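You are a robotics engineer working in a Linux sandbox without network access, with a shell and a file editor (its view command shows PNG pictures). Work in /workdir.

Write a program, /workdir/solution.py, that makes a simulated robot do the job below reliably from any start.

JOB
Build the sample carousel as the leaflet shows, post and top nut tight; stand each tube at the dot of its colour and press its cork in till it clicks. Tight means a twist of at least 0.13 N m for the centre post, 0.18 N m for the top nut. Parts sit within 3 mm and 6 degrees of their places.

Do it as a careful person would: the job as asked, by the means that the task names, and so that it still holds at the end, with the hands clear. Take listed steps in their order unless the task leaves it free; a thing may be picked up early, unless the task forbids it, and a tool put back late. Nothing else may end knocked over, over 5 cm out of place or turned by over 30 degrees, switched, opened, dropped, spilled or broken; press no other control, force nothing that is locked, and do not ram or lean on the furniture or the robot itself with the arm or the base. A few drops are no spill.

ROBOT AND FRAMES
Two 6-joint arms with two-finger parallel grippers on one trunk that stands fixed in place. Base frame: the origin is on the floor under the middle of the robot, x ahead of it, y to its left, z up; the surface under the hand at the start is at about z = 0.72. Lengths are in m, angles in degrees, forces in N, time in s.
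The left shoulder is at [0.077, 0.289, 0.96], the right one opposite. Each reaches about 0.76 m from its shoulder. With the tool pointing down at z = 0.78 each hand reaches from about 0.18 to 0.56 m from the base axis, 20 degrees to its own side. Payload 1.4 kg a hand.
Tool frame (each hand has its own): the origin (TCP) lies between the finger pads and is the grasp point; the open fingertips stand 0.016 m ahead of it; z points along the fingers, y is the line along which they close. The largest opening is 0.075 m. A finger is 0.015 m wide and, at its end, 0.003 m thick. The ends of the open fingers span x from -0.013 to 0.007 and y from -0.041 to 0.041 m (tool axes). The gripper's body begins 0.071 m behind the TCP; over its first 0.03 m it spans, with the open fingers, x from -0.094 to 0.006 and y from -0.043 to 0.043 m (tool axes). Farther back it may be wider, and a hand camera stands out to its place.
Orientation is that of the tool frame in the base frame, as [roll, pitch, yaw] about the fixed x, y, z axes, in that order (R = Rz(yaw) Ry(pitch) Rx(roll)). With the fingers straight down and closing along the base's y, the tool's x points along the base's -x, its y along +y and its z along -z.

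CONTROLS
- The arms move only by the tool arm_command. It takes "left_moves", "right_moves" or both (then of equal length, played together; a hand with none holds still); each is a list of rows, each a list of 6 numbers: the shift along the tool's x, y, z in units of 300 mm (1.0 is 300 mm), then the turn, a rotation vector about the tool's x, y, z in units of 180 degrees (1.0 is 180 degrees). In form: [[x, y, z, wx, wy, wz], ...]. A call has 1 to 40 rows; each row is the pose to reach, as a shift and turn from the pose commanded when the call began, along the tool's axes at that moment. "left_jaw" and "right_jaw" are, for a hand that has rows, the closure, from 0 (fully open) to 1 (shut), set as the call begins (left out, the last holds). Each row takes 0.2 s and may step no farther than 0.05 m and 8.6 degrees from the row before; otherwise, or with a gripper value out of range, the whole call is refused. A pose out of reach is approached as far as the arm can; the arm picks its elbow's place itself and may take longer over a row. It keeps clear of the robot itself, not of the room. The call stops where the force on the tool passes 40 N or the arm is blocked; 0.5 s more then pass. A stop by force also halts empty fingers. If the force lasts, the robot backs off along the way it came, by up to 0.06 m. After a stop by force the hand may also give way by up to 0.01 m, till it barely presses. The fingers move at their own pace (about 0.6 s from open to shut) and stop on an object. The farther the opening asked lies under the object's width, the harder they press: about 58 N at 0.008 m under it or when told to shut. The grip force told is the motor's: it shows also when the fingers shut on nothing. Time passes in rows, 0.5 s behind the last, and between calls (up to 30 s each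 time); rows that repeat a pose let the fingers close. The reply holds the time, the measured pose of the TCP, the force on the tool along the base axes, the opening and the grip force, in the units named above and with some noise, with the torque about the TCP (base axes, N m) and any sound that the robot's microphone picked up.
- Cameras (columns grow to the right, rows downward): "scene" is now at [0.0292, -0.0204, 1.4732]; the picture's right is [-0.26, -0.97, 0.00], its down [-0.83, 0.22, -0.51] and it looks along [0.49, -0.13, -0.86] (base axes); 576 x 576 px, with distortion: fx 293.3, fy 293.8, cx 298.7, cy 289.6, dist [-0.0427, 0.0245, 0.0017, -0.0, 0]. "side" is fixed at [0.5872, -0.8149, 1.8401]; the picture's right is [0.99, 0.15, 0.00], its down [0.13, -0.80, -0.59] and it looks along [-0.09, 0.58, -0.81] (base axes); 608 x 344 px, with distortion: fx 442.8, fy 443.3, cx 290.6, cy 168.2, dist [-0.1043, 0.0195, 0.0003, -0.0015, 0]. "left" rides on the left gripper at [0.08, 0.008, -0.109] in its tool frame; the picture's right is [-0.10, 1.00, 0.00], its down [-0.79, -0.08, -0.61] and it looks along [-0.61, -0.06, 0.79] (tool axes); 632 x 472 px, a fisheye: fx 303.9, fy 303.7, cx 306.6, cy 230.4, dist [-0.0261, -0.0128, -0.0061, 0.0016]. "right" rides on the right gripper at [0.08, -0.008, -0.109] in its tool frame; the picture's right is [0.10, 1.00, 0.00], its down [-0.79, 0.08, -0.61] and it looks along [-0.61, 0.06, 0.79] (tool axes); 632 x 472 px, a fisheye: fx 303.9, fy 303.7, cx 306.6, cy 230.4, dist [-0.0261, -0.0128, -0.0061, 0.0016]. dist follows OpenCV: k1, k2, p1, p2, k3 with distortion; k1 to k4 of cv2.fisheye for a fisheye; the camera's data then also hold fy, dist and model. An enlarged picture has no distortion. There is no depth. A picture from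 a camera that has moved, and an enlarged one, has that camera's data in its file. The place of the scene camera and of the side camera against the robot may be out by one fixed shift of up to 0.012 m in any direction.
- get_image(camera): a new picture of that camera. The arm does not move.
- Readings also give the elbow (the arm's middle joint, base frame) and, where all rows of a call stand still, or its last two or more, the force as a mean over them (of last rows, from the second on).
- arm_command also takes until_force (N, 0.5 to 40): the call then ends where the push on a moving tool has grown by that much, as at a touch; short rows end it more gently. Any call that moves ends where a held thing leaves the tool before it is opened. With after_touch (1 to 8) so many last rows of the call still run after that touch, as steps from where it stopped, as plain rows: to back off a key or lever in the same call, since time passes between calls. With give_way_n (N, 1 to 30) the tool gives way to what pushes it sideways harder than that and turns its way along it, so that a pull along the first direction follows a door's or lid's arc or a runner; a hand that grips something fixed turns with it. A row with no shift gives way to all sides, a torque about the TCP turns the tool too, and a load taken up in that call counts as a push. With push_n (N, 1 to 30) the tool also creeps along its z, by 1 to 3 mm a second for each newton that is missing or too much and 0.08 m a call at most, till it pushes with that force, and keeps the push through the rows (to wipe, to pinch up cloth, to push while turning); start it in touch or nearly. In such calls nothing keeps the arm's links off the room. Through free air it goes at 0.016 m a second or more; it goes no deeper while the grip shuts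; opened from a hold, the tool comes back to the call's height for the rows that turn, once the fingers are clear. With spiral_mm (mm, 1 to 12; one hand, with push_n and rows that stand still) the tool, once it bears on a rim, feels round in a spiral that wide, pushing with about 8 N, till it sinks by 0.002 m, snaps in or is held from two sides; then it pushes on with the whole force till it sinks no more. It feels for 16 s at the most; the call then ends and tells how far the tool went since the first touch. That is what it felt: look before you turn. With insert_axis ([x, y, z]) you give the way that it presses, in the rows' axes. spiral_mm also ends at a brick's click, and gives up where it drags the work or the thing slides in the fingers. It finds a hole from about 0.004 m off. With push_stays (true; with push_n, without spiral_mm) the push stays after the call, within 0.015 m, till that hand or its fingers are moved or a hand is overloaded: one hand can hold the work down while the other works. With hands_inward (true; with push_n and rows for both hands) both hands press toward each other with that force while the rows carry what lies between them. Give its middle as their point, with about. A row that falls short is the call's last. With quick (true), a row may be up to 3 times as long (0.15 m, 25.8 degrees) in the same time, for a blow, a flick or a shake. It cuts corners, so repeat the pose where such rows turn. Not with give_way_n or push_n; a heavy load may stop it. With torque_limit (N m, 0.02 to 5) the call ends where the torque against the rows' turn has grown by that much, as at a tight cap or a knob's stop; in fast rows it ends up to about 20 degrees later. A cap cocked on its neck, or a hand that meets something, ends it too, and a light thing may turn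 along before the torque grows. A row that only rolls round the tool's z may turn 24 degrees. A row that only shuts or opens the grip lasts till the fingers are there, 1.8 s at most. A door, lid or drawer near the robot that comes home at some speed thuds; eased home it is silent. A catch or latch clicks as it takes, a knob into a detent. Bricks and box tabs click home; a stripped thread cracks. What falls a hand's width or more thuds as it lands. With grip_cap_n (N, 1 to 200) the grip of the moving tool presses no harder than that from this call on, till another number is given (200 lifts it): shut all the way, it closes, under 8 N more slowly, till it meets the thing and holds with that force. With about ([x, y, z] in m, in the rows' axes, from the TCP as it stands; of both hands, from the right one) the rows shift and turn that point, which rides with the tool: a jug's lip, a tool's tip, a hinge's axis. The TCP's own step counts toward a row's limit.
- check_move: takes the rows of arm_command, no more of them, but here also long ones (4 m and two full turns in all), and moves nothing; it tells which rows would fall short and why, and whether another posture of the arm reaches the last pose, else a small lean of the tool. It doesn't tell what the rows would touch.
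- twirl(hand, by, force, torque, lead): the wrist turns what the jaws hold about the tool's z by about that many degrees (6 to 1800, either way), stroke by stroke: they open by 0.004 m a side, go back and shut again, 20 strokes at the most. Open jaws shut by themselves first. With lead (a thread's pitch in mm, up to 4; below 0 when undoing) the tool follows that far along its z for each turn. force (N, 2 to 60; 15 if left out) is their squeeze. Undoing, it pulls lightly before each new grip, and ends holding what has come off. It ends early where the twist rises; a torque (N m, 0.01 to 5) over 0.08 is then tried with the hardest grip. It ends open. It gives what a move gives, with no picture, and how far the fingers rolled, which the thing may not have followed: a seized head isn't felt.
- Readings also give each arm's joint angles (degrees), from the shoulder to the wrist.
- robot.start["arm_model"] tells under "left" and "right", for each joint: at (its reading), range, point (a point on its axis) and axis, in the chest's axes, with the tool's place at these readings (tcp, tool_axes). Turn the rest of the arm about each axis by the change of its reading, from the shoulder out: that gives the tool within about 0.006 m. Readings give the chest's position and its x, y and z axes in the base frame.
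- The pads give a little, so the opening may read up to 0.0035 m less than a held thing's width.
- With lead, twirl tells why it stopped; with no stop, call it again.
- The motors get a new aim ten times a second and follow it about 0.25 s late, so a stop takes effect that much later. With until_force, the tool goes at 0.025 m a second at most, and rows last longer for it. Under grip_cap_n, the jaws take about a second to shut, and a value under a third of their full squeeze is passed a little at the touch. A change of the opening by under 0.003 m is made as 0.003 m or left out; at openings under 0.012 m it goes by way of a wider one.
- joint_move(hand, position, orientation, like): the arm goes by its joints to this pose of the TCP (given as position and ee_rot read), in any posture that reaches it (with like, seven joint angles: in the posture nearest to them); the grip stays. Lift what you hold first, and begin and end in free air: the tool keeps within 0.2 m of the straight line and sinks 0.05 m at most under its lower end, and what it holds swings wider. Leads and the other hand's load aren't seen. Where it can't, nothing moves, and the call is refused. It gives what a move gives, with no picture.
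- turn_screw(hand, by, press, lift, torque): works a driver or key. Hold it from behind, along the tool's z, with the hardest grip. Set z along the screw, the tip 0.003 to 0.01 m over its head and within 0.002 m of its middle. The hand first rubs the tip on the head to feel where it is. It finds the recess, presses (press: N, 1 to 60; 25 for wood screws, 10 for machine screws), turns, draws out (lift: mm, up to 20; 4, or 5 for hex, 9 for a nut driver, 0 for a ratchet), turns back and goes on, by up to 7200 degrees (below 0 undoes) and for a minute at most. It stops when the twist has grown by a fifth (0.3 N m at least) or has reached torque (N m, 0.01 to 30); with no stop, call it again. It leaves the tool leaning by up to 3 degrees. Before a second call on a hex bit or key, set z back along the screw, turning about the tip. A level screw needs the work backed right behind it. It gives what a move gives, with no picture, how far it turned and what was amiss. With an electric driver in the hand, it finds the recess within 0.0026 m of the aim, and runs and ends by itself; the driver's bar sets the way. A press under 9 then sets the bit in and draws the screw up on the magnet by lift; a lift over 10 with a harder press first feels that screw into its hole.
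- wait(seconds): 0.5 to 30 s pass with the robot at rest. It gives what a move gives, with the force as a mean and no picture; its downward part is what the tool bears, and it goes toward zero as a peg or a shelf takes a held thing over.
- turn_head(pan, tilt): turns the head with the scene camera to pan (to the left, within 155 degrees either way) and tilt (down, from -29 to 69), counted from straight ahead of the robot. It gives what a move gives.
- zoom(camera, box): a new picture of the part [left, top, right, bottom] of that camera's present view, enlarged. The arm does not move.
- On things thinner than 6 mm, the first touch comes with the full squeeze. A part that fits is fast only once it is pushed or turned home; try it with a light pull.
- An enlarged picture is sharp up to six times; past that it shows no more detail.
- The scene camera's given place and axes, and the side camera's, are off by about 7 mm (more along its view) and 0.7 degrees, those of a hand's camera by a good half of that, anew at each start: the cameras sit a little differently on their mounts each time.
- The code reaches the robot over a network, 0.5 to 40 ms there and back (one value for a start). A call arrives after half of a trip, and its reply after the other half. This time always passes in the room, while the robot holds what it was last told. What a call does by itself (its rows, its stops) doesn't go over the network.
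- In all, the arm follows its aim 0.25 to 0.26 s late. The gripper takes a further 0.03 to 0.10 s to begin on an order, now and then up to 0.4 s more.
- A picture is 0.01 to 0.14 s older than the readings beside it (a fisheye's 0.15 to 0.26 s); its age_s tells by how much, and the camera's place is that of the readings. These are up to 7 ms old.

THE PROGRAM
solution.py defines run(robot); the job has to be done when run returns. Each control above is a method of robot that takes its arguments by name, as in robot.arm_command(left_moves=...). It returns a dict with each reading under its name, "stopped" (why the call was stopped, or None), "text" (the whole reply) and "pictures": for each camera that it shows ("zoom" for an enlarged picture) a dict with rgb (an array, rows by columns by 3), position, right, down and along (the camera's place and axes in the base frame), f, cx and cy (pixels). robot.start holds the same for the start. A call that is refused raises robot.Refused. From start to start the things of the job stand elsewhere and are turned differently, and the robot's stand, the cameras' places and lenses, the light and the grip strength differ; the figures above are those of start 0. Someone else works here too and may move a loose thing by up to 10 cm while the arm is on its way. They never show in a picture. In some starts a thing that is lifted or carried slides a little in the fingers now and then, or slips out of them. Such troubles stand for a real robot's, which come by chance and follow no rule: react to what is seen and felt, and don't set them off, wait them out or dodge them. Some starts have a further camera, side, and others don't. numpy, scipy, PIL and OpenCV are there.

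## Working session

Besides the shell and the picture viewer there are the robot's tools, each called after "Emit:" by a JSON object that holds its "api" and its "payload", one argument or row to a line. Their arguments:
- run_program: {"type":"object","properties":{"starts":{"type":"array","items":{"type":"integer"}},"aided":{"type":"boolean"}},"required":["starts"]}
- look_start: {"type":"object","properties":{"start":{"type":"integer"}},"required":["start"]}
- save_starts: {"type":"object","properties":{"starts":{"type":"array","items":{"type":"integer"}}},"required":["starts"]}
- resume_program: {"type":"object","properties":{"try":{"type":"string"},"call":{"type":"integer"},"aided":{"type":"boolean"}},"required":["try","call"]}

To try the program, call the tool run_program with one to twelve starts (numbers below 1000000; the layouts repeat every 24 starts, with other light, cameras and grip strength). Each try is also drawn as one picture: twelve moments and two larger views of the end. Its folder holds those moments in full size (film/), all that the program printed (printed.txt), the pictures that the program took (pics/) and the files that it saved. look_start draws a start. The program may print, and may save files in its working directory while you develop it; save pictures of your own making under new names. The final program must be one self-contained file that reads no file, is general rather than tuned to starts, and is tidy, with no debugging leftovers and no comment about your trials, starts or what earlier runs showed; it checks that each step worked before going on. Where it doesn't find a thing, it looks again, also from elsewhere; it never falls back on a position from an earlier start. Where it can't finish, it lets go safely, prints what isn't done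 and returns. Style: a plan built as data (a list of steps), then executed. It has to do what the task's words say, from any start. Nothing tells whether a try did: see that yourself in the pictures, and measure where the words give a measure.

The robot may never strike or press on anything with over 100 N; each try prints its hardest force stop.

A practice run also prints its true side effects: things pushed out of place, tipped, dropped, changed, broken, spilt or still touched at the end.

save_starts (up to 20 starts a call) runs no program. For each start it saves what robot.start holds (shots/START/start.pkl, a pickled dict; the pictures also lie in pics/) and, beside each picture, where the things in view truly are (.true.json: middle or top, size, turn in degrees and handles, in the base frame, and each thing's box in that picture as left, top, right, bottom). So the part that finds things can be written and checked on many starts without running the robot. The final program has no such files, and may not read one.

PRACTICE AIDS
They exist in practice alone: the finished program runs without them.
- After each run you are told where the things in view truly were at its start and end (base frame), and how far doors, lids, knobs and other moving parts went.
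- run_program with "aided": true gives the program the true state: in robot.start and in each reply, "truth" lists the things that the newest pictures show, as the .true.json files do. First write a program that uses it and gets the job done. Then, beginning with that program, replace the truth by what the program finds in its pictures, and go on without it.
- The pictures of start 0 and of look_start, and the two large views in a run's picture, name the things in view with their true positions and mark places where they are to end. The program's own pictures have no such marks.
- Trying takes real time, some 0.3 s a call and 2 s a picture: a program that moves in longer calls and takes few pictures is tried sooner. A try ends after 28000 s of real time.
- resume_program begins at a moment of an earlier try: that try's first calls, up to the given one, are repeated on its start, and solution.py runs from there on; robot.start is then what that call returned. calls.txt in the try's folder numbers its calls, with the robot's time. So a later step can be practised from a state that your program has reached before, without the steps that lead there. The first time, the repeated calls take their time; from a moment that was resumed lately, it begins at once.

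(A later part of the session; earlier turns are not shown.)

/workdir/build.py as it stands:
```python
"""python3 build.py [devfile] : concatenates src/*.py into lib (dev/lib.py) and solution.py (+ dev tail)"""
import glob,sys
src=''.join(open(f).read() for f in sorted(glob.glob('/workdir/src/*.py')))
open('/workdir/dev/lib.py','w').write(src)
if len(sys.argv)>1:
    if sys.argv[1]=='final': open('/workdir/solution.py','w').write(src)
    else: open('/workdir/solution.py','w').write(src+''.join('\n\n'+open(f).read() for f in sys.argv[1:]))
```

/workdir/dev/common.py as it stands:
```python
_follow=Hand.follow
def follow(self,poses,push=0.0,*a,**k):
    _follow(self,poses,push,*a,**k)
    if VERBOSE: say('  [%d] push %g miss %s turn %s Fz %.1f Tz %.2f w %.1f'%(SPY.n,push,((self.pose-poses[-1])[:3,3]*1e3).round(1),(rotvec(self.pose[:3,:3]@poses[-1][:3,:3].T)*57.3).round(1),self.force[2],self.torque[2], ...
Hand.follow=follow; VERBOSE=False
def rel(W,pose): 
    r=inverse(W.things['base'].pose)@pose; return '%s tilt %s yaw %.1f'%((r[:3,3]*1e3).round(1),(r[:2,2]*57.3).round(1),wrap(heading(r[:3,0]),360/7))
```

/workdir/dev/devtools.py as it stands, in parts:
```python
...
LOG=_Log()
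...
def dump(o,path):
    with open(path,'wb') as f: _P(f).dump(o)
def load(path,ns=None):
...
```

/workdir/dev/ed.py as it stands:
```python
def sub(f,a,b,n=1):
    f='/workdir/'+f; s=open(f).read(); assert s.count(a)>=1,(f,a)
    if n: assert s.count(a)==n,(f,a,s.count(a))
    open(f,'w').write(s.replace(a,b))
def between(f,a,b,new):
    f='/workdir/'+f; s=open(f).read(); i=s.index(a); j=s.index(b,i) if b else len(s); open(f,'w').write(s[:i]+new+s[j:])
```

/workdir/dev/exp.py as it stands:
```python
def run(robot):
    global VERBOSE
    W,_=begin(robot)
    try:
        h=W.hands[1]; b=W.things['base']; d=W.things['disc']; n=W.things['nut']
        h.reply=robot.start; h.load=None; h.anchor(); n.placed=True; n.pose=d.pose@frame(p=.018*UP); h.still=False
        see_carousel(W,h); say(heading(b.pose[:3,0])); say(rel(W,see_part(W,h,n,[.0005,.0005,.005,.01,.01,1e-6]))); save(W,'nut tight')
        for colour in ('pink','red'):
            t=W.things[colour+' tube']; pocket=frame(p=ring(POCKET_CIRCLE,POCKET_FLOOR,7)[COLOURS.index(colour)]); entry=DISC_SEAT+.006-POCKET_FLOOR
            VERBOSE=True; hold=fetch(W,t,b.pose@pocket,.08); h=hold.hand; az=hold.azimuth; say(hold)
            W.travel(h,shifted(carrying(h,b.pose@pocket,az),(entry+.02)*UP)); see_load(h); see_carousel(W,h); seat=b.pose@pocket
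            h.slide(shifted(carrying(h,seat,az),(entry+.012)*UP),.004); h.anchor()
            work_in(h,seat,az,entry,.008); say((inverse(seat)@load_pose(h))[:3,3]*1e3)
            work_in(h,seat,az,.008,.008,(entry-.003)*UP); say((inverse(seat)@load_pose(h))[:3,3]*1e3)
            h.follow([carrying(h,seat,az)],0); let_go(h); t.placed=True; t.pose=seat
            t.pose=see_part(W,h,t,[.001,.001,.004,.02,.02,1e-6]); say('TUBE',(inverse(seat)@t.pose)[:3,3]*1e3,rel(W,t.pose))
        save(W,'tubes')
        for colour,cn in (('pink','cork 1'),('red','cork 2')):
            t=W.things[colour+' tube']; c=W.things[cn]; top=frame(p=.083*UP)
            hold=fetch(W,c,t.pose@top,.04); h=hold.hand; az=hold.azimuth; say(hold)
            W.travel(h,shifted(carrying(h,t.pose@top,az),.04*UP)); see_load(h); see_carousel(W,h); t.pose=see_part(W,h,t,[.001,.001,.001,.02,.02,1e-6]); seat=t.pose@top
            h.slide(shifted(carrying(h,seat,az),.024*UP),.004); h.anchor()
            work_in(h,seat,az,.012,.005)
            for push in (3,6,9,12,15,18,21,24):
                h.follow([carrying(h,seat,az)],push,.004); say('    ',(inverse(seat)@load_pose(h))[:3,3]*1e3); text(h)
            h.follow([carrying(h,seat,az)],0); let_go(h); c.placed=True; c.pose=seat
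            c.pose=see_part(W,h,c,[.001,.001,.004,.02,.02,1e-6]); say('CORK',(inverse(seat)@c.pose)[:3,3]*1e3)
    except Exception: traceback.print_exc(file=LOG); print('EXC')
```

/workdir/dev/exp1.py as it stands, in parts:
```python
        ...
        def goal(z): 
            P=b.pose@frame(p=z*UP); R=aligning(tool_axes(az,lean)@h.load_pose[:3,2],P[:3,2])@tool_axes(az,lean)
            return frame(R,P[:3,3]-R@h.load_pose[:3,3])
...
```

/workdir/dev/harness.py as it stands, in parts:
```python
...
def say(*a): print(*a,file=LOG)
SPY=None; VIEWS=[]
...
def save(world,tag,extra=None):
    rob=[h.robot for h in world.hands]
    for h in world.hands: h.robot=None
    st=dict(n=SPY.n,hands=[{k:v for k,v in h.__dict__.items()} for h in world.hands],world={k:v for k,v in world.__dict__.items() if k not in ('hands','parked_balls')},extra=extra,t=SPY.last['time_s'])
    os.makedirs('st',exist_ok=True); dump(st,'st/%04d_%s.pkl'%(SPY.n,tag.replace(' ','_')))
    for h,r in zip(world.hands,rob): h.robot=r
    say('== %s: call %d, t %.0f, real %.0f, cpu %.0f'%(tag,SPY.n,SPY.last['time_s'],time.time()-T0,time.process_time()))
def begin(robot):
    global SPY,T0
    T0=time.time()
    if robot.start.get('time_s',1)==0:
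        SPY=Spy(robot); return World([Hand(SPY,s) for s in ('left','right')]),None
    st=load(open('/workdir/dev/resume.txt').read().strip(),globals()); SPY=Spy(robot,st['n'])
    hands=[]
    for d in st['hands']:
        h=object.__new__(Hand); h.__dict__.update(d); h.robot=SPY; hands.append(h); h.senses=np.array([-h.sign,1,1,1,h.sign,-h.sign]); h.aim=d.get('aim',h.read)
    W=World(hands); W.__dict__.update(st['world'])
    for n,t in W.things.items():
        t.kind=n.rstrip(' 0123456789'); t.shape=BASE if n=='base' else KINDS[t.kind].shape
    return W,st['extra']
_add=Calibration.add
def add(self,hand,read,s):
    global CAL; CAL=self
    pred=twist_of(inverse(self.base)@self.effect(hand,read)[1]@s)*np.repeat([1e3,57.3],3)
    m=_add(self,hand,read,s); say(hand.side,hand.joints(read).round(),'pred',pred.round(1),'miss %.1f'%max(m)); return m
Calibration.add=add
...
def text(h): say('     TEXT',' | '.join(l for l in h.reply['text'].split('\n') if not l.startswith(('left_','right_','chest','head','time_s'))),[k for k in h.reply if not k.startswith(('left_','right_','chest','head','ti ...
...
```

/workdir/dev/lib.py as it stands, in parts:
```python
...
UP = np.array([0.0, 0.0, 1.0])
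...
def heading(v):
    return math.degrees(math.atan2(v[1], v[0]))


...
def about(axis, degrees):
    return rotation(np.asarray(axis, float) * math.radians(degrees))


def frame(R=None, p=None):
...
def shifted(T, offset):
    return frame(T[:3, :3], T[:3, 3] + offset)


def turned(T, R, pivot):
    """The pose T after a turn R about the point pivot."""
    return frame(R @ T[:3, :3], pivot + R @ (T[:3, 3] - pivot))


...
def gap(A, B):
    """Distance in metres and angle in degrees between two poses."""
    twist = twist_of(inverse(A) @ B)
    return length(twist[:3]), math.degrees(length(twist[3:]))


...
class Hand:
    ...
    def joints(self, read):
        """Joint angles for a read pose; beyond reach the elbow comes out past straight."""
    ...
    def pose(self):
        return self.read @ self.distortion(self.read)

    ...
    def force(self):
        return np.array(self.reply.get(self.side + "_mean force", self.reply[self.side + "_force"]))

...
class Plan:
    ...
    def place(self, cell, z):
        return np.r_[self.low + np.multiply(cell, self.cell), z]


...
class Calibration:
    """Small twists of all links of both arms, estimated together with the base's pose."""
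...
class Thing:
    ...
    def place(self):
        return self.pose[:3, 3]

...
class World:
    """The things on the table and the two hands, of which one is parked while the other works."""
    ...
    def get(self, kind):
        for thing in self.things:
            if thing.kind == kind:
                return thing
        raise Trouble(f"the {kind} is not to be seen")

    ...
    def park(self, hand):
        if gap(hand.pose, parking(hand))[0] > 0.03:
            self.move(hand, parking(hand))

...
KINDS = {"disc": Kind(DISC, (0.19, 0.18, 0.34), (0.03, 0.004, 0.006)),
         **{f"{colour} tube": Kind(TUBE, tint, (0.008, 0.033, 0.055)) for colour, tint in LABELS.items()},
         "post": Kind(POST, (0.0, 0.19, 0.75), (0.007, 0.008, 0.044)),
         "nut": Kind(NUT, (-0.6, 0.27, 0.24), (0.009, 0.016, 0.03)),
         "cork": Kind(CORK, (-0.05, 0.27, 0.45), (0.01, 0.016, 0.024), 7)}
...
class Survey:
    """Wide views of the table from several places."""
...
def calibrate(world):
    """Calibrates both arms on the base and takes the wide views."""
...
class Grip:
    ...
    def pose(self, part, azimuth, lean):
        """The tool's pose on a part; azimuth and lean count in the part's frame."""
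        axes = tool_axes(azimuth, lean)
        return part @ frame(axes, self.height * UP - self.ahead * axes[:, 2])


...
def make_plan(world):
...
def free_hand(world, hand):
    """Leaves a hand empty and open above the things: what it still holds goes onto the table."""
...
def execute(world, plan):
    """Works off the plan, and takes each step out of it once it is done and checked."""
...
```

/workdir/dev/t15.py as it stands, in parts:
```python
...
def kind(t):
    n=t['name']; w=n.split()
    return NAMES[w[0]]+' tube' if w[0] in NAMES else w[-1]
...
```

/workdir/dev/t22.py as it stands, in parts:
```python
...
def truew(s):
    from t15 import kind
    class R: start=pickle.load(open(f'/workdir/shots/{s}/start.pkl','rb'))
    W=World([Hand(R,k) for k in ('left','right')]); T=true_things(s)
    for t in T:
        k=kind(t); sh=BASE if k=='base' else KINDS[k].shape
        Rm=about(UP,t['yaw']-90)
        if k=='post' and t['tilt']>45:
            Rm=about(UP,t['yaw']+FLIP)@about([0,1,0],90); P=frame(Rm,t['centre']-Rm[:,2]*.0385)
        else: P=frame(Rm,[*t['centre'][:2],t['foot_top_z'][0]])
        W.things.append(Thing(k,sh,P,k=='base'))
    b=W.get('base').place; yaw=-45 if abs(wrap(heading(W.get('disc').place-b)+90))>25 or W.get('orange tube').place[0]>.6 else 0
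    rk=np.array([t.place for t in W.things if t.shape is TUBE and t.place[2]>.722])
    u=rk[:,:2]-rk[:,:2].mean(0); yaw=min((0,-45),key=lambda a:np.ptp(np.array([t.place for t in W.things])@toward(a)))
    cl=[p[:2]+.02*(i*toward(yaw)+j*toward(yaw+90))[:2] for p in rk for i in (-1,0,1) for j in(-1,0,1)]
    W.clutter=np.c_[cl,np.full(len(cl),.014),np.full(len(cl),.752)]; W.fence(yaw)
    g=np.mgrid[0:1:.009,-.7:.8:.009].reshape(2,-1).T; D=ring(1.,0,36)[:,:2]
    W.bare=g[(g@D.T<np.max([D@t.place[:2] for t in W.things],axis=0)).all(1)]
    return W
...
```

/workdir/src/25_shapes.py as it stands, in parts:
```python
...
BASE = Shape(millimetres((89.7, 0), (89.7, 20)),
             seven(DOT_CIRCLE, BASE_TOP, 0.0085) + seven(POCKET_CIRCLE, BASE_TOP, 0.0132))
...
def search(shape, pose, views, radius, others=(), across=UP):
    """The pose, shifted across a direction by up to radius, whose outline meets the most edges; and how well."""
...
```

```bash
cd /workdir; python3 - <<'E'
import sys; sys.path.insert(0,'dev')
from ed import *
f='dev/harness.py'
between(f,"    hands=[]\n    for d in st['hands']:","_add=Calibration.add","""    hands=[]
    for d in st['hands']:
        h=object.__new__(Hand); h.__dict__.update(d); h.robot=SPY; hands.append(h)
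    W=World(hands); W.__dict__.update(st['world'])
    for t in W.things: t.shape=BASE if t.kind=='base' else KINDS[t.kind].shape
    for h in hands:
        if h.load: h.load.shape=KINDS[h.load.kind].shape
    return W,st['extra']
""")
sub(f,"say(hand.side,hand.joints(read).round(),'pred',pred.round(1),'miss %.1f'%max(m))","say('  cal',hand.side,hand.joints(read).round(),'pred',pred.round(1),'miss %.1f'%max(m))")
sub('dev/common.py',"W.things['base']","W.get('base')")
sub('dev/common.py',"VERBOSE=False","VERBOSE=True")
E
cat > dev/full.py <<'E'
def logged(name,describe,owner=None):
    f=getattr(owner,name) if owner else globals()[name]
    def g(*a,**k):
        say(' [%d] %s %s'%(SPY.n,name,describe(*a,**k))); return f(*a,**k)
    if owner: setattr(owner,name,g)
    else: globals()[name]=g
mm=lambda p:(np.asarray(p)*1e3).round().astype(int)
logged('pick',lambda W,t,h:'%s at %s axis %s: %s lean %d az %d mark %.0f'%(t.kind,mm(t.place),t.pose[:3,2].round(2),h.hand.side,h.lean,h.azimuth,h.mark))
logged('put_down',lambda W,h,goal,az:'at %s axis %s az %d'%(mm(goal[:3,3]),goal[:3,2].round(2),az))
logged('work_in',lambda h,seat,az,catch,guide=None:'catch %.4f az %.0f'%(catch,az))
logged('turn_once',lambda h,t,arc,tw:'%s %d'%(h.side,len(arc)))
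logged('look_again',lambda W,a:''); logged('free_hand',lambda W,h:h.side+' %.4f'%h.opening); logged('let_go',lambda h:''); logged('examine',lambda W,t:'')
_move=World.move
def move(self,hand,goal,opening=None):
    t0=time.process_time(); _move(self,hand,goal,opening); say('  [%d] moved %s to %s off %.1f mm %.1f deg F %s w %.1f cpu %.1f'%(SPY.n,hand.side,mm(goal[:3,3]),gap(hand.pose,goal)[0]*1e3,gap(hand.pose,goal)[1],hand.force.round(),hand.opening*1e3,time.process_time()-t0))
World.move=move
_close=close_on
def close_on(h,t):
    try: _close(h,t)
    finally: say('  [%d] closed w %.1f g %.0f'%(SPY.n,h.opening*1e3,h.reply[h.side+'_grasp_force']))
_find=Survey.find
def find(self,wanted,others,may_lie,misses):
    r=_find(self,wanted,others,may_lie,misses); say('  found',', '.join('%s %d %s%s'%(t.kind[:3],m*100,mm(t.place[:2]),'' if t.upright else ' lying') for t,m in r)); return r
Survey.find=find
_stock=take_stock
def take_stock(W,views):
    os.makedirs('sv',exist_ok=True); dump(dict(views=views,base=W.get('base').pose,things=W.things,misses=W.misses,may_lie=W.may_lie),'sv/%04d.pkl'%SPY.n); _stock(W,views)
_print=print
def print(*a,**k):
    if 'file' not in k:
        _print('>> [%d]'%SPY.n,*a,file=LOG)
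        if a[0]=='done:': return
    _print(*a,**k)
def run(robot):
    W,todo=begin(robot)
    try:
        if todo is None: take_stock(W,calibrate(W))
        plan=make_plan(W)
        if todo is not None: plan=sorted([s for s in plan if s.text in todo],key=lambda s:todo.index(s.text))
        def saving(s):
            def act(W):
                save(W,s.text[:5]+s.text[-12:],[p.text for p in plan])
                try: s.action(W)
                except Trouble: save(W,'trouble',[p.text for p in plan]); raise
            return replace(s,action=act)
        plan=[saving(s) for s in plan]
        execute(W,plan)
        for h in W.hands:
            if plan: free_hand(W,h)
            W.park(h)
        save(W,'end',[]); print('left:',[p.text for p in plan])
    except Exception:
        traceback.print_exc(file=LOG); print(traceback.format_exc()[-300:])
E
python3 build.py dev/harness.py dev/common.py dev/full.py; python3 -c "import solution"; cd dev; export WHY=1; (python3 t22.py 9 100 101 102 103 104 105 106 107 108 109 110 111 > /tmp/a.txt 2>&1 &  python3 t22.py 112 113 114 115 116 117 118 119 120 121 122 123 > /tmp/b.txt 2>&1; wait); cat /tmp/a.txt /tmp/b.txt | python3 -c "
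import sys,re
for l in sys.stdin:
    if re.match(r'\d+ ',l): print(' '.join(w for i,w in enumerate(l.split()) if i==0 or re.search(r'FAIL|NOWAY|LOOP|TROU|room|[~>]|:\d(\D|$)|\ds$|\d\]',w)))
    else: print(l.rstrip())"
```

```text
9 room r-44:10>l0:16 200] 200] r-32:16>r16:14 l-24:13>l8:14 l0:4 29s
100 r-110:8~l-44:10>r24:18 200] 200] r48:11>r16:15 r56:10>r16:15 l72:10>r16:15 l68:11>r16:15 r48:10>r16:14 21s
101 r-44:10>l16:18 160] 160] l56:14>r32:12 l68:11>l40:13 9s
102 r-44:9>r16:18 140] 140] l40:9 l40:6 8s
103 r-44:9>r16:18 160] 160] 9s
104 r-110:6~l-52:8>l8:18 200] 200] l56:13>r24:12 24s
105 r-52:9>r0:15 200] r0:7 200] r48:11>r16:15 l68:9>r24:14 19s
106 r110:12~r60:9>r0:16 200] 200] 16s
107 r-68:6~r-52:9>r0:16 200] 200] 24s
108 l-52:11~l-44:9>r8:18 200] 200] l60:11>r16:15 l60:11>r32:12 l60:11>r16:15 25s
109 room r-44:9>l0:16 200] 200] l-24:12>l16:14 l0:5 21s
110 140] 140] l40:9 l40:6 9s
111 r68:11~r60:8>l32:17 200] 200] l64:10>r24:14 l64:10>r16:14 r40:8 r48:11>r16:15 l64:10>r16:15 l48:15>r16:13 28s
112 l-44:9>l16:16 200] 200] l68:10>r16:15 l68:10>r24:14 12s
113 r-44:10>r16:18 140] 140] l40:9 l40:6 9s
114 r-44:9>r16:18 160] 160] 10s
115 140] 140] l40:4 l40:6 8s
116 r76:12~l-52:8>l8:16 200] 160] l48:13>r24:13 21s
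117 r-92:9~l-44:9>r8:17 200] 200] l68:11>r16:14 l60:13>l32:14 l56:14>l40:12 l68:11>r24:14 19s
118 200] 200] r56:9>r16:15 r56:9>r16:15 l68:9>r24:14 12s
119 r84:10~l-52:6>l16:18 200] 200] l68:10>r16:15 l68:10>r24:13 25s
120 l-44:9>r16:18 140] 140] l40:9 11s
121 r-52:8>r16:18 140] 140] l40:9 l40:6 15s
122 r-52:10>r16:18 140] 140] l40:9 l40:6 13s
123 r-52:5>r0:16 200] 200] l72:10>r24:14 r48:10>r16:15 l72:10>r16:15 l72:10>r24:14 18s
```

Emit:
{"api": "run_program", "payload": {
  "starts": [24,27,33,39]
}}

```text
start 24: the program ran to its end; ended at 1417 s after 960 calls; force stops 0; side effects: none; picture: runs/024_start24/film.png
truly, at the start (base frame, m): carousel base middle [0.472, -0.131, 0.736], turned -135.0 degrees; tube disc middle [0.252, -0.338, 0.729], turned -111.0 degrees; mint tube middle [0.681, 0.015, 0.771], turned -135.0 degrees; chamomile tube middle [0.66, 0.073, 0.771], turned -135.0 degrees; hibiscus tube middle [0.717, 0.05, 0.771], turned -135.0 degrees; lavender tube middle [0.555, 0.161, 0.767], turned 76.0 degrees; marigold tube middle [0.762, 0.201, 0.767], turned -159.0 degrees; cornflower tube middle [0.646, -0.02, 0.771], turned -135.0 degrees; rose tube middle [0.598, 0.063, 0.768], turned 114.0 degrees; centre post middle [0.429, -0.287, 0.731], turned -93.0 degrees; top nut middle [0.368, -0.043, 0.737], turned 107.0 degrees; cork middle [0.584, 0.118, 0.733], turned -125.0 degrees; cork middle [0.514, 0.097, 0.733], turned 130.0 degrees; cork middle [0.515, 0.01, 0.733], turned -151.0 degrees; cork middle [0.402, 0.054, 0.733], turned -63.0 degrees; cork middle [0.36, -0.232, 0.733], turned -50.0 degrees
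truly, at the end (base frame, m): carousel base middle [0.466, -0.127, 0.736], turned -176.0 degrees; tube disc middle [0.466, -0.127, 0.799], turned -73.0 degrees; mint tube middle [0.68, 0.015, 0.771], turned -136.0 degrees; chamomile tube middle [0.659, 0.073, 0.771], turned -136.0 degrees; hibiscus tube middle [0.716, 0.05, 0.771], turned -136.0 degrees; lavender tube middle [0.447, -0.175, 0.777], turned 68.0 degrees; marigold tube middle [0.762, 0.201, 0.767], turned -159.0 degrees; cornflower tube middle [0.517, -0.135, 0.777], turned -160.0 degrees; rose tube middle [0.504, -0.092, 0.777], turned 85.0 degrees; centre post middle [0.466, -0.127, 0.779], turned -20.0 degrees; top nut middle [0.466, -0.127, 0.825], turned 12.0 degrees; cork middle [0.584, 0.118, 0.733], turned -125.0 degrees; cork middle [0.514, 0.097, 0.733], turned 130.0 degrees; cork middle [0.515, 0.01, 0.733], turned -151.0 degrees; cork middle [0.402, 0.054, 0.733], turned -63.0 degrees; cork middle [0.36, -0.232, 0.733], turned -50.0 degrees
trouble with 'stand the blue tube at its dot': the carousel is not where it was
trouble with 'stand the blue tube at its dot': the carousel is not where it was
trouble with 'stand the yellow tube at its dot': the carousel is not where it was
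trouble with 'stand the yellow tube at its dot': the carousel is not where it was
trouble with 'stand the green tube at its dot': the carousel is not where it was
trouble with 'stand the green tube at its dot': the carousel is not where it was
trouble with 'stand the red tube at its dot': the carousel is not where it was
trouble with 'stand the red tube at its dot': the carousel is not where it was
trouble with 'stand the orange tube at its dot': the carousel is not where it was
trouble with 'stand the orange tube at its dot': the carousel is not where it was
otation.pyx", line 1143, in scipy.spatial.transform._rotation.Rotation.from_matrix
ValueError: Non-positive determinant (left-handed or null coordinate frame) in rotation matrix 0: [[ 2.0428e+11 -4.0674e+11 -4.3035e+06]
 [-4.0674e+11  8.0983e+11  8.5683e+06]
 [-4.3035e+06  8.5683e+06  9.0657e+01]].

start 27: the program ran to its end; ended at 1089 s after 671 calls; force stops 1, the hardest at 40 N; side effects: sc tube3 is still touched; picture: runs/024_start27/film.png
truly, at the start (base frame, m): carousel base middle [0.475, 0.0, 0.736], turned -90.0 degrees; tube disc middle [0.445, -0.307, 0.729], turned -85.0 degrees; mint tube middle [0.555, 0.181, 0.767], turned -81.0 degrees; chamomile tube middle [0.405, 0.213, 0.767], turned 2.0 degrees; hibiscus tube middle [0.554, 0.249, 0.767], turned -69.0 degrees; lavender tube middle [0.457, 0.285, 0.771], turned -90.0 degrees; marigold tube middle [0.522, 0.384, 0.767], turned 128.0 degrees; cornflower tube middle [0.525, 0.125, 0.767], turned 72.0 degrees; rose tube middle [0.457, 0.185, 0.771], turned -90.0 degrees; centre post middle [0.5, -0.156, 0.731], turned -128.0 degrees; top nut middle [0.429, -0.168, 0.737], turned 13.0 degrees; cork middle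 [0.353, 0.269, 0.733], turned -139.0 degrees; cork middle [0.345, 0.181, 0.733], turned -176.0 degrees; cork middle [0.335, 0.124, 0.733], turned -167.0 degrees; cork middle [0.325, 0.053, 0.733], turned 13.0 degrees; cork middle [0.341, -0.047, 0.733], turned 174.0 degrees
truly, at the end (base frame, m): carousel base middle [0.473, -0.002, 0.736], turned -92.0 degrees; tube disc middle [0.473, -0.003, 0.799], turned -41.0 degrees; mint tube middle [0.555, 0.181, 0.767], turned -81.0 degrees; chamomile tube middle [0.439, -0.041, 0.777], turned -25.0 degrees; hibiscus tube middle [0.554, 0.249, 0.767], turned -69.0 degrees; lavender tube middle [0.493, 0.003, 1.029], turned -126.0 degrees; marigold tube middle [0.522, 0.384, 0.767], turned 128.0 degrees; cornflower tube middle [0.525, 0.125, 0.767], turned 72.0 degrees; rose tube middle [0.456, 0.185, 0.771], turned -90.0 degrees; centre post middle [0.473, -0.002, 0.779], turned 172.0 degrees; top nut middle [0.473, -0.002, 0.825], turned -7.0 degrees; cork middle [0.353, 0.269, 0.733], turned -139.0 degrees; cork middle [0.345, 0.181, 0.733], turned -176.0 degrees; cork middle [0.335, 0.124, 0.733], turned -167.0 degrees; cork middle [0.325, 0.053, 0.733], turned 13.0 degrees; cork middle [0.341, -0.047, 0.733], turned 174.0 degrees
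: the right hand: stopped in row 2 (right hand): the force on the tool passed its limit at 40 N (the readings are from after the stop); the commanded pose is now the measured one
trouble with 'slide the disc onto the post': the disc is not where it was
trouble with 'stand the purple tube at its dot': the carousel is not where it was
trouble with 'stand the purple tube at its dot': no free way for the left hand
trouble with 'stand the pink tube at its dot': no free way for the left hand
trouble with 'stand the pink tube at its dot': no free way for the left hand
trouble with 'stand the orange tube at its dot': no free way for the left hand
trouble with 'stand the orange tube at its dot': no free way for the left hand
trouble with 'stand the red tube at its dot': no free way for the left hand
trouble with 'stand the red tube at its dot': no free way for the left hand
trouble with 'stand the blue tube at its dot': no free way for the left hand
trouble with 'stand the blue tube at its dot': no free way for the left hand
trouble with 'stand the green tube at its dot': no free way for the left hand
trouble with 'stand the green tube at its dot': no free way for the left hand
trouble with 'stand the green tube at its dot': no free way for the left hand
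trouble with 'stand the green tube at its dot': no free way for the left hand
trouble with 'stand the blue tube at its dot': no free way for the left hand
trouble with 'stand the blue tube at its dot': no free way for the left hand
trouble with 'stand the red tube at its dot': no free way for the left hand
trouble with 'stand the red tube at its dot': no free way for the left hand
trouble with 'stand the orange tube at its dot': no free way for the left hand
trouble with 'stand the orange tube at its dot': no free way for the left hand
trouble with 'stand the pink tube at its dot': no free way for the left hand
trouble with 'stand the pink tube at its dot': no free way for the left hand
trouble with 'stand the purple tube at its dot': no free way for the left hand
trouble with 'stand the purple tube at its dot': no free way for the left hand
trouble with 'stand the purple tube at its dot': no free way for the left hand
[0]*1e3,gap(hand.pose,goal)[1],hand.force.round(),hand.opening*1e3,time.process_time()-t0))
                            ~~~~~^^^^^^^^^^^^^^^^^^^^^^^^
  File "solution.py", line 1031, in move
    raise Trouble(f"no free way for the {hand.side} hand")
<run_path>.Trouble: no free way for the left hand

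start 33: the program ran to its end; ended at 562 s after 323 calls; force stops 0; side effects: none; picture: runs/024_start33/film.png
truly, at the start (base frame, m): carousel base middle [0.375, 0.15, 0.736], turned -90.0 degrees; tube disc middle [0.372, -0.122, 0.729], turned -94.0 degrees; mint tube middle [0.413, 0.36, 0.771], turned -90.0 degrees; chamomile tube middle [0.357, 0.385, 0.771], turned -90.0 degrees; hibiscus tube middle [0.413, 0.41, 0.771], turned -90.0 degrees; lavender tube middle [0.347, 0.513, 0.767], turned -82.0 degrees; marigold tube middle [0.288, 0.583, 0.767], turned -95.0 degrees; cornflower tube middle [0.413, 0.31, 0.771], turned -90.0 degrees; rose tube middle [0.357, 0.335, 0.771], turned -90.0 degrees; centre post middle [0.436, 0.011, 0.731], turned -139.0 degrees; top nut middle [0.336, 0.023, 0.737], turned -91.0 degrees; cork middle [0.286, 0.323, 0.733], turned 76.0 degrees; cork middle [0.297, 0.27, 0.733], turned 8.0 degrees; cork middle [0.209, 0.289, 0.733], turned -24.0 degrees; cork middle [0.241, 0.228, 0.733], turned -94.0 degrees; cork middle [0.248, 0.137, 0.733], turned -113.0 degrees
truly, at the end (base frame, m): carousel base middle [0.375, 0.15, 0.736], turned -90.0 degrees; tube disc middle [0.372, -0.122, 0.729], turned -94.0 degrees; mint tube middle [0.413, 0.36, 0.771], turned -90.0 degrees; chamomile tube middle [0.357, 0.385, 0.771], turned -90.0 degrees; hibiscus tube middle [0.413, 0.41, 0.771], turned -90.0 degrees; lavender tube middle [0.347, 0.513, 0.767], turned -82.0 degrees; marigold tube middle [0.288, 0.583, 0.767], turned -95.0 degrees; cornflower tube middle [0.413, 0.31, 0.771], turned -90.0 degrees; rose tube middle [0.357, 0.335, 0.771], turned -90.0 degrees; centre post middle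 [0.436, 0.011, 0.731], turned -139.0 degrees; top nut middle [0.336, 0.023, 0.737], turned -91.0 degrees; cork middle [0.286, 0.323, 0.733], turned 76.0 degrees; cork middle [0.297, 0.27, 0.733], turned 8.0 degrees; cork middle [0.209, 0.289, 0.733], turned -24.0 degrees; cork middle [0.241, 0.228, 0.733], turned -94.0 degrees; cork middle [0.244, 0.461, 0.733], turned -102.0 degrees
trouble with 'stand the post on the base's stud': no grip takes the post toward its place
trouble with 'stand the post on the base's stud': no grip takes the post toward its place
trouble with 'stand the post on the base's stud': no grip takes the post toward its place
trouble with 'stand the post on the base's stud': no grip takes the post toward its place
trouble with 'stand the post on the base's stud': no grip takes the post toward its place
left: ["stand the post on the base's stud", 'tighten the post', 'slide the disc onto the post', 'set the top nut on the post', 'tighten the top nut', 'stand the pink tube at its dot', 'stand the yellow tube at its dot', 'stand the blue tube at its dot', 'stand the green tube at its dot', 'stand the purple tube at its dot', 'stand the orange tube at its dot', 'stand the red tube at its dot', 'press a cork into the pink tube', 'press a cork into the yellow tube', 'press a cork into the blue tube', 'press a cork into the green tube', 'press a cork into the purple tube', 'press a cork into the orange tube', 'press a cork into the red tube']

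start 39: the program ran to its end; ended at 1428 s after 1031 calls; force stops 0; side effects: none; picture: runs/024_start39/film.png
truly, at the start (base frame, m): carousel base middle [0.525, -0.05, 0.736], turned -90.0 degrees; tube disc middle [0.516, -0.366, 0.729], turned -75.0 degrees; mint tube middle [0.579, 0.155, 0.771], turned -95.0 degrees; chamomile tube middle [0.41, 0.116, 0.767], turned 153.0 degrees; hibiscus tube middle [0.584, 0.204, 0.771], turned -95.0 degrees; lavender tube middle [0.55, 0.378, 0.767], turned 152.0 degrees; marigold tube middle [0.523, 0.324, 0.767], turned 87.0 degrees; cornflower tube middle [0.575, 0.105, 0.771], turned -95.0 degrees; rose tube middle [0.521, 0.135, 0.771], turned -95.0 degrees; centre post middle [0.566, -0.207, 0.758], turned -77.0 degrees; top nut middle [0.504, -0.215, 0.737], turned -99.0 degrees; cork middle [0.447, 0.237, 0.733], turned -34.0 degrees; cork middle [0.448, 0.175, 0.733], turned -71.0 degrees; cork middle [0.397, 0.042, 0.733], turned -179.0 degrees; cork middle [0.384, -0.05, 0.733], turned -154.0 degrees; cork middle [0.353, -0.129, 0.733], turned -79.0 degrees
truly, at the end (base frame, m): carousel base middle [0.522, -0.051, 0.736], turned -99.0 degrees; tube disc middle [0.522, -0.05, 0.799], turned -44.0 degrees; mint tube middle [0.579, 0.155, 0.771], turned -95.0 degrees; chamomile tube middle [0.485, -0.087, 0.778], turned 137.0 degrees; hibiscus tube middle [0.584, 0.204, 0.771], turned -95.0 degrees; lavender tube middle [0.55, 0.378, 0.767], turned 152.0 degrees; marigold tube middle [0.523, 0.324, 0.767], turned 87.0 degrees; cornflower tube middle [0.575, 0.105, 0.771], turned -95.0 degrees; rose tube middle [0.521, 0.135, 0.771], turned -95.0 degrees; top nut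 middle [0.522, -0.051, 0.825], turned -130.0 degrees; cork middle [0.447, 0.237, 0.733], turned -34.0 degrees; cork middle [0.448, 0.175, 0.733], turned -71.0 degrees; cork middle [0.397, 0.042, 0.733], turned -179.0 degrees; cork middle [0.384, -0.05, 0.733], turned -154.0 degrees; cork middle [0.353, -0.129, 0.733], turned -79.0 degrees; cork middle [0.364, -0.184, 0.733], turned -97.0 degrees
nge tube at its dot': the carousel is not where it was
trouble with 'stand the orange tube at its dot': the carousel is not where it was
trouble with 'stand the pink tube at its dot': the carousel is not where it was
trouble with 'stand the pink tube at its dot': the carousel is not where it was
trouble with 'stand the purple tube at its dot': the carousel is not where it was
trouble with 'stand the purple tube at its dot': the carousel is not where it was
trouble with 'stand the red tube at its dot': the carousel is not where it was
trouble with 'stand the red tube at its dot': the carousel is not where it was
trouble with 'stand the green tube at its dot': the carousel is not where it was
trouble with 'stand the green tube at its dot': the carousel is not where it was
  sqnorm = x.dot(x)
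solution.py:510: RuntimeWarning: overflow encountered in square
  nearest = -(start[:, :2] * way[:, :2]).sum(1) / ((way[:, :2] ** 2).sum(1) + 1e-12)
solution.py:510: RuntimeWarning: overflow encountered in multiply
  nearest = -(start[:, :2] * way[:, :2]).sum(1) / ((way[:, :2] ** 2).sum(1) + 1e-12)
solution.py:510: RuntimeWarning: invalid value encountered in divide
  nearest = -(start[:, :2] * way[:, :2]).sum(1) / ((way[:, :2] ** 2).sum(1) + 1e-12)
  s = (x.conj() * x).real
solution.py:677: RuntimeWarning: divide by zero encountered in divide
  weights = clear / (1 + (2.5 * offsets / (reach * scale)) ** 2) * 30 / len(local) / (0.0002 * scale) ** 2
solution.py:677: RuntimeWarning: invalid value encountered in divide
  weights = clear / (1 + (2.5 * offsets / (reach * scale)) ** 2) * 30 / len(local) / (0.0002 * scale) ** 2
  r = _umath_linalg.det(a, signature=signature)
~~^^^^^^^^^^^^^^^^^^^^^^^^
    raise LinAlgError("SVD did not converge")
numpy.linalg.LinAlgError: SVD did not converge
```

```bash
cd /workdir; python3 - <<'E'
import sys; sys.path.insert(0,'dev')
from ed import *
between('src/50_looking.py','''    change = frame(about(UP, heading''','''def see_carousel''','''    before = world.get("base").pose
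    turn = about(UP, heading(pose[:3, 0]) - heading(before[:3, 0]))
    for thing in world.things:
        if thing.placed:
            thing.pose = shifted(turned(thing.pose, turn, before[:3, 3]), pose[:3, 3] - before[:3, 3])


''')
E
grep -h "^==" runs/024_start24/dev.log | head -12; grep -v "  cal " runs/024_start24/dev.log | sed -n 22,110p | cut -c1-170
```

```text
== make und the base: call 86, t 109, real 187, cpu 33
== stand base's stud: call 86, t 109, real 189, cpu 34
== tightten the post: call 152, t 238, real 333, cpu 46
== slidento the post: call 238, t 413, real 541, cpu 48
== set t on the post: call 262, t 446, real 594, cpu 51
== tight the top nut: call 286, t 473, real 640, cpu 53
== stande at its dot: call 446, t 807, real 1142, cpu 57
== stande at its dot: call 474, t 848, real 1198, cpu 60
== stande at its dot: call 500, t 881, real 1251, cpu 62
== trouble: call 548, t 948, real 1343, cpu 68
  [69] moved right to [ 270 -260 1000] off 2.0 mm 0.5 deg F [1. 1. 1.] w 75.0 cpu 0.0
  [73] moved right to [ 360 -260 1040] off 2.1 mm 0.1 deg F [-1.  0. -1.] w 75.0 cpu 0.0
  [77] moved right to [ 420 -210 1040] off 1.8 mm 0.1 deg F [-1. -0. -1.] w 75.0 cpu 0.0
  [81] moved right to [ 420 -110 1050] off 0.8 mm 0.3 deg F [-1. -1. -1.] w 75.0 cpu 0.0
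  [84] moved right to [ 310  -80 1000] off 1.2 mm 0.5 deg F [1. 1. 1.] w 75.0 cpu 0.0
  found cor 65 [513  -6], dis 65 [ 237 -344], cor 64 [ 253 -103], cor 63 [513  81], cor 62 [399  42], cor 62 [584 100], cor 59 [ 348 -242], cor 59 [ 271 -171], nut 54 [36
== make und the base: call 86, t 109, real 187, cpu 33
>> [86] done: make room around the base
== stand base's stud: call 86, t 109, real 189, cpu 34
 [86] examine 
  [88] moved right to [ 361 -281  884] off 1.6 mm 0.1 deg F [1. 1. 0.] w 75.0 cpu 0.0
  [89] fit POST_recog 0.63 at [ 417.5 -261.1  731.4] moved [-0.5 -1.2 -0.9 -0.6 -0.   0. ]
 [89] pick post at [ 418 -261  731] axis [-0.08 -1.    0.  ]: right lean 110 az 9 mark 7
  [91] moved right to [ 413 -298  807] off 1.7 mm 0.5 deg F [-0. -0.  1.] w 33.2 cpu 0.2
  [92] fit POST_recog 0.71 at [ 417.6 -258.2  730.7] moved [ 0.7 -0.2 -2.8  0.  -0.1  0. ]
  [93] push 0 miss [-0.6 -0.2  0.6] turn [ 0.1 -0.1  0. ] Fz 1.3 Tz -0.03 w 33.2
  [94] push 0 miss [-0.4  0.5 -0.1] turn [0.2 0.  0.1] Fz 1.2 Tz -0.01 w 33.2
  [95] closed w 21.2 g 35
  [96] push 0 miss [-7.5 -1.1 -8. ] turn [-0.2  1.6  0. ] Fz -2.7 Tz -0.03 w 21.2
  [98] fit POST_load 0.77 at [ 409.  -258.4  761.8] moved [ 1.   0.6 -0.4  0.2 -0.8 -0. ]
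 [98] put_down at [ 320 -148  731] axis [0. 1. 0.] az 0
  [100] moved right to [ 321 -111  769] off 4.5 mm 1.1 deg F [-1. -0. -1.] w 21.2 cpu 0.1
  [101] fit POST_load 0.82 at [ 324.5 -147.7  762.5] moved [ 0.2  0.1  0.1  0.1 -0.1  0. ]
  [102] push 0 miss [ 0.7 -0.2  1.4] turn [ 0.1 -0.   0.2] Fz -1.9 Tz -0.01 w 21.2
  [103] push 4 miss [-3.6 -1.9  1.5] turn [-0.7  0.8  0. ] Fz 5.9 Tz 0.04 w 21.2
  [104] push 1.5 miss [-0.9  0.5  1.8] turn [-0.1  0.1  0.3] Fz 1.0 Tz -0.04 w 21.2
 [104] let_go 
  [106] push 0 miss [-2.  -1.2 -5.4] turn [-0.3  0.5  0.1] Fz -1.6 Tz -0.01 w 33.2
 [106] pick post at [ 320 -148  731] axis [0. 1. 0.]: left lean -44 az 190 mark 9
  [108] moved right to [ 220 -260  980] off 1.1 mm 0.5 deg F [-1. -0. -1.] w 33.2 cpu 0.0
  [110] moved left to [ 320 -101  804] off 3.6 mm 0.3 deg F [-1.  1.  0.] w 33.2 cpu 0.0
  [111] fit POST_recog 0.62 at [ 316.  -144.6  730.1] moved [ 0.2  3.8  2.9  0.3  0.2 -0. ]
  [112] push 0 miss [ 0.  -1.9  0.7] turn [-0.1 -0.2  0. ] Fz 1.1 Tz 0.03 w 33.2
  [113] push 0 miss [ 1.2 -1.8  1.4] turn [-0.2 -0.4  0. ] Fz 0.5 Tz 0.00 w 33.2
  [114] push 0 miss [ 0.6 -0.6  0.2] turn [-0.3 -0.2 -0.2] Fz -1.4 Tz 0.01 w 33.2
  [115] closed w 21.0 g 38
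  [116] push 0 miss [ -4.8   7.5 -12.1] turn [1.5 1.3 0.2] Fz -3.8 Tz 0.02 w 21.0
  [118] fit POST_load 0.69 at [ 310.8 -135.1  755.1] moved [ 0.8  0.8  1.3  0.2  0.2 -0. ]
 [118] put_down at [302 -68 720] axis [0. 0. 1.] az 60
  [120] moved left to [306 -62 795] off 2.7 mm 1.2 deg F [-1. -0. -2.] w 21.0 cpu 0.1
  [121] fit POST_load 0.85 at [305.4 -69.9 749.3] moved [-0.  -0.   0.3  0.  -0.  -0. ]
  [122] push 0 miss [-0.1 -0.5  2.6] turn [-0.2 -0.1  0.1] Fz -0.9 Tz -0.01 w 21.0
  [123] push 4 miss [-1.7  1.6 -2.3] turn [ 0.8  0.2 -0. ] Fz 4.0 Tz 0.07 w 21.0
  [124] push 1.5 miss [ 0.1  0.5 -0.9] turn [ 0.4 -0.1  0.1] Fz -0.3 Tz 0.00 w 21.0
 [124] let_go 
  [126] push 0 miss [-0.2  0.3 -3.3] turn [-0.   0.1  0.1] Fz 0.3 Tz -0.02 w 33.0
 [126] pick post at [303 -67 720] axis [ 0. -0.  1.]: right lean 0 az 175 mark 17
  [128] moved left to [220 260 980] off 0.9 mm 0.8 deg F [ 0. -1. -0.] w 33.0 cpu 0.0
  [130] moved right to [303 -67 836] off 4.2 mm 0.8 deg F [-1. -1.  0.] w 33.2 cpu 0.0
  [131] fit POST_recog 0.70 at [303.6 -70.5 721.7] moved [ 1.9  2.8  1.7 -0.3  0.   0. ]
  [132] push 0 miss [1.6 1.7 1.5] turn [-0.2 -0.2  0.2] Fz 0.4 Tz -0.03 w 33.2
  [133] push 0 miss [0.3 1.4 0.1] turn [ 0.1 -0.1  0.1] Fz 1.1 Tz -0.01 w 33.2
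  [134] closed w 21.2 g 35
  [135] push 0 miss [-1.4 -1.7 -7.4] turn [-0.4  0.6  0.1] Fz -2.6 Tz 0.01 w 21.2
  [137] fit POST_load 0.74 at [300.7 -72.5 755.1] moved [ 1.6 -0.1  1.2 -0.2  0.4  0. ]
  [139] moved right to [ 467 -143  823] off 3.1 mm 0.5 deg F [ 1.  0. -1.] w 21.2 cpu 0.0
  [140] fit POST_load 0.68 at [ 467.  -141.5  777.9] moved [ 0.1 -0.   0.3 -0.   0.1  0. ]
  [141] fit STACK_carou 0.90 at [ 463.6 -144.9  721.1] moved [-0.1  1.2  1.1  0.   0.  -0.1]
  [142] push 0 miss [-1.7  0.6 -0.2] turn [0.2 0.3 0. ] Fz -1.8 Tz 0.05 w 21.2
 [142] work_in catch 0.0114 az -112
  [143] push 0 miss [1.4 0.4 2.3] turn [ 0.1 -0.3 -0.1] Fz -0.7 Tz -0.02 w 21.2
  [144] push 2 miss [ 0.2 -0.5 -1.3] turn [-0.1 -0.1 -0.3] Fz 0.7 Tz -0.02 w 21.2
  [145] push 3 miss [-0.1 -0.8  1.9] turn [-0.2 -0.1 -0.4] Fz 2.3 Tz 0.06 w 21.2
  [147] fit STACK_carou 0.93 at [ 464.2 -144.7  720.3] moved [-0.2 -0.6 -0.8 -0.   0.1  0. ]
  [147] fit POST_on_ca 0.61 at [ 464.  -144.6  743.5] moved [-0.8 -0.5 -0.4 -0.   0.1  0. ]
  [148] push 0 miss [0.  1.1 1.3] turn [-0.1 -0.  -0.2] Fz -1.6 Tz -0.01 w 21.2
 [148] let_go 
  [150] push 0 miss [ 0.7 -1.2  0.5] turn [ 0.1 -0.2 -0.1] Fz -0.7 Tz 0.01 w 33.2
  [152] fit STACK_carou 0.91 at [ 464.4 -145.1  720.9] moved [-0.4  0.2  0.6  0.   0.  -0. ]
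  [152] fit POST_on_ca 0.68 at [ 464.2 -145.   744.5] moved [ 0.  -0.   0.4 -0.1  0.1  0. ]
>> [152] done: stand the post on the base's stud
== tightten the post: call 152, t 238, real 333, cpu 46
  [154] moved right to [ 465 -146  860] off 1.2 mm 0.4 deg F [ 0.  0. -0.] w 33.2 cpu 0.0
  [155] fit STACK_carou 0.91 at [ 466.2 -145.3  721. ] moved [-1.4 -1.2  0.1  0.   0.  -0.1]
  [155] fit POST_on_ca 0.66 at [ 466.5 -145.4  744.7] moved [-0.3  0.4  0.1 -0.3 -0.2  0. ]
  [156] push 0 miss [2.3 0.5 6.4] turn [ 0.1 -0.5 -0.1] Fz 1.2 Tz 0.00 w 33.2
  [157] push 0 miss [-1.9 -1.3 -2.1] turn [ 0.   0.2 -0. ] Fz 0.8 Tz -0.03 w 33.2
  [158] push 0 miss [ 0.6  1.6 -0.1] turn [ 0.  -0.   0.2] Fz -2.0 Tz -0.02 w 33.2
  [159] push 0 miss [ 0.9 -0.2 -0.3] turn [ 0.  -0.   0.1] Fz 1.0 Tz 0.00 w 33.2
 [159] turn_once right 21
  [160] closed w 21.0 g 35
  [161] push 12 miss [-1.8  0.8 -4.3] turn [0.2 0.5 0.1] Fz 9.5 Tz 0.01 w 21.0
  [162] push 12 miss [-1.6 -0.4 -4.7] turn [0.1 0.4 0.4] Fz 9.0 Tz 0.05 w 21.0
  [163] push 12 miss [-1.3 -0.6 -4.8] turn [-0.1  0.5  0.4] Fz 9.8 Tz 0.07 w 21.0
  [164] push 12 miss [-1.8 -0.5 -5.5] turn [-0.1  0.4  0.4] Fz 12.3 Tz 0.06 w 21.0
  [165] push 12 miss [-1.9 -0.8 -5.9] turn [-0.3  0.3  0.5] Fz 10.9 Tz 0.01 w 21.0
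  [166] push 12 miss [-1.8 -0.4 -5.7] turn [-0.3  0.4  0.4] Fz 9.3 Tz 0.07 w 21.0
  [167] push 12 miss [-2.   0.2 -6.2] turn [-0.3  0.6  0.3] Fz 10.2 Tz 0.09 w 21.0
  [168] push 12 miss [-2.3  0.1 -6.2] turn [-0.1  0.7  0.4] Fz 10.2 Tz 0.08 w 21.0
```

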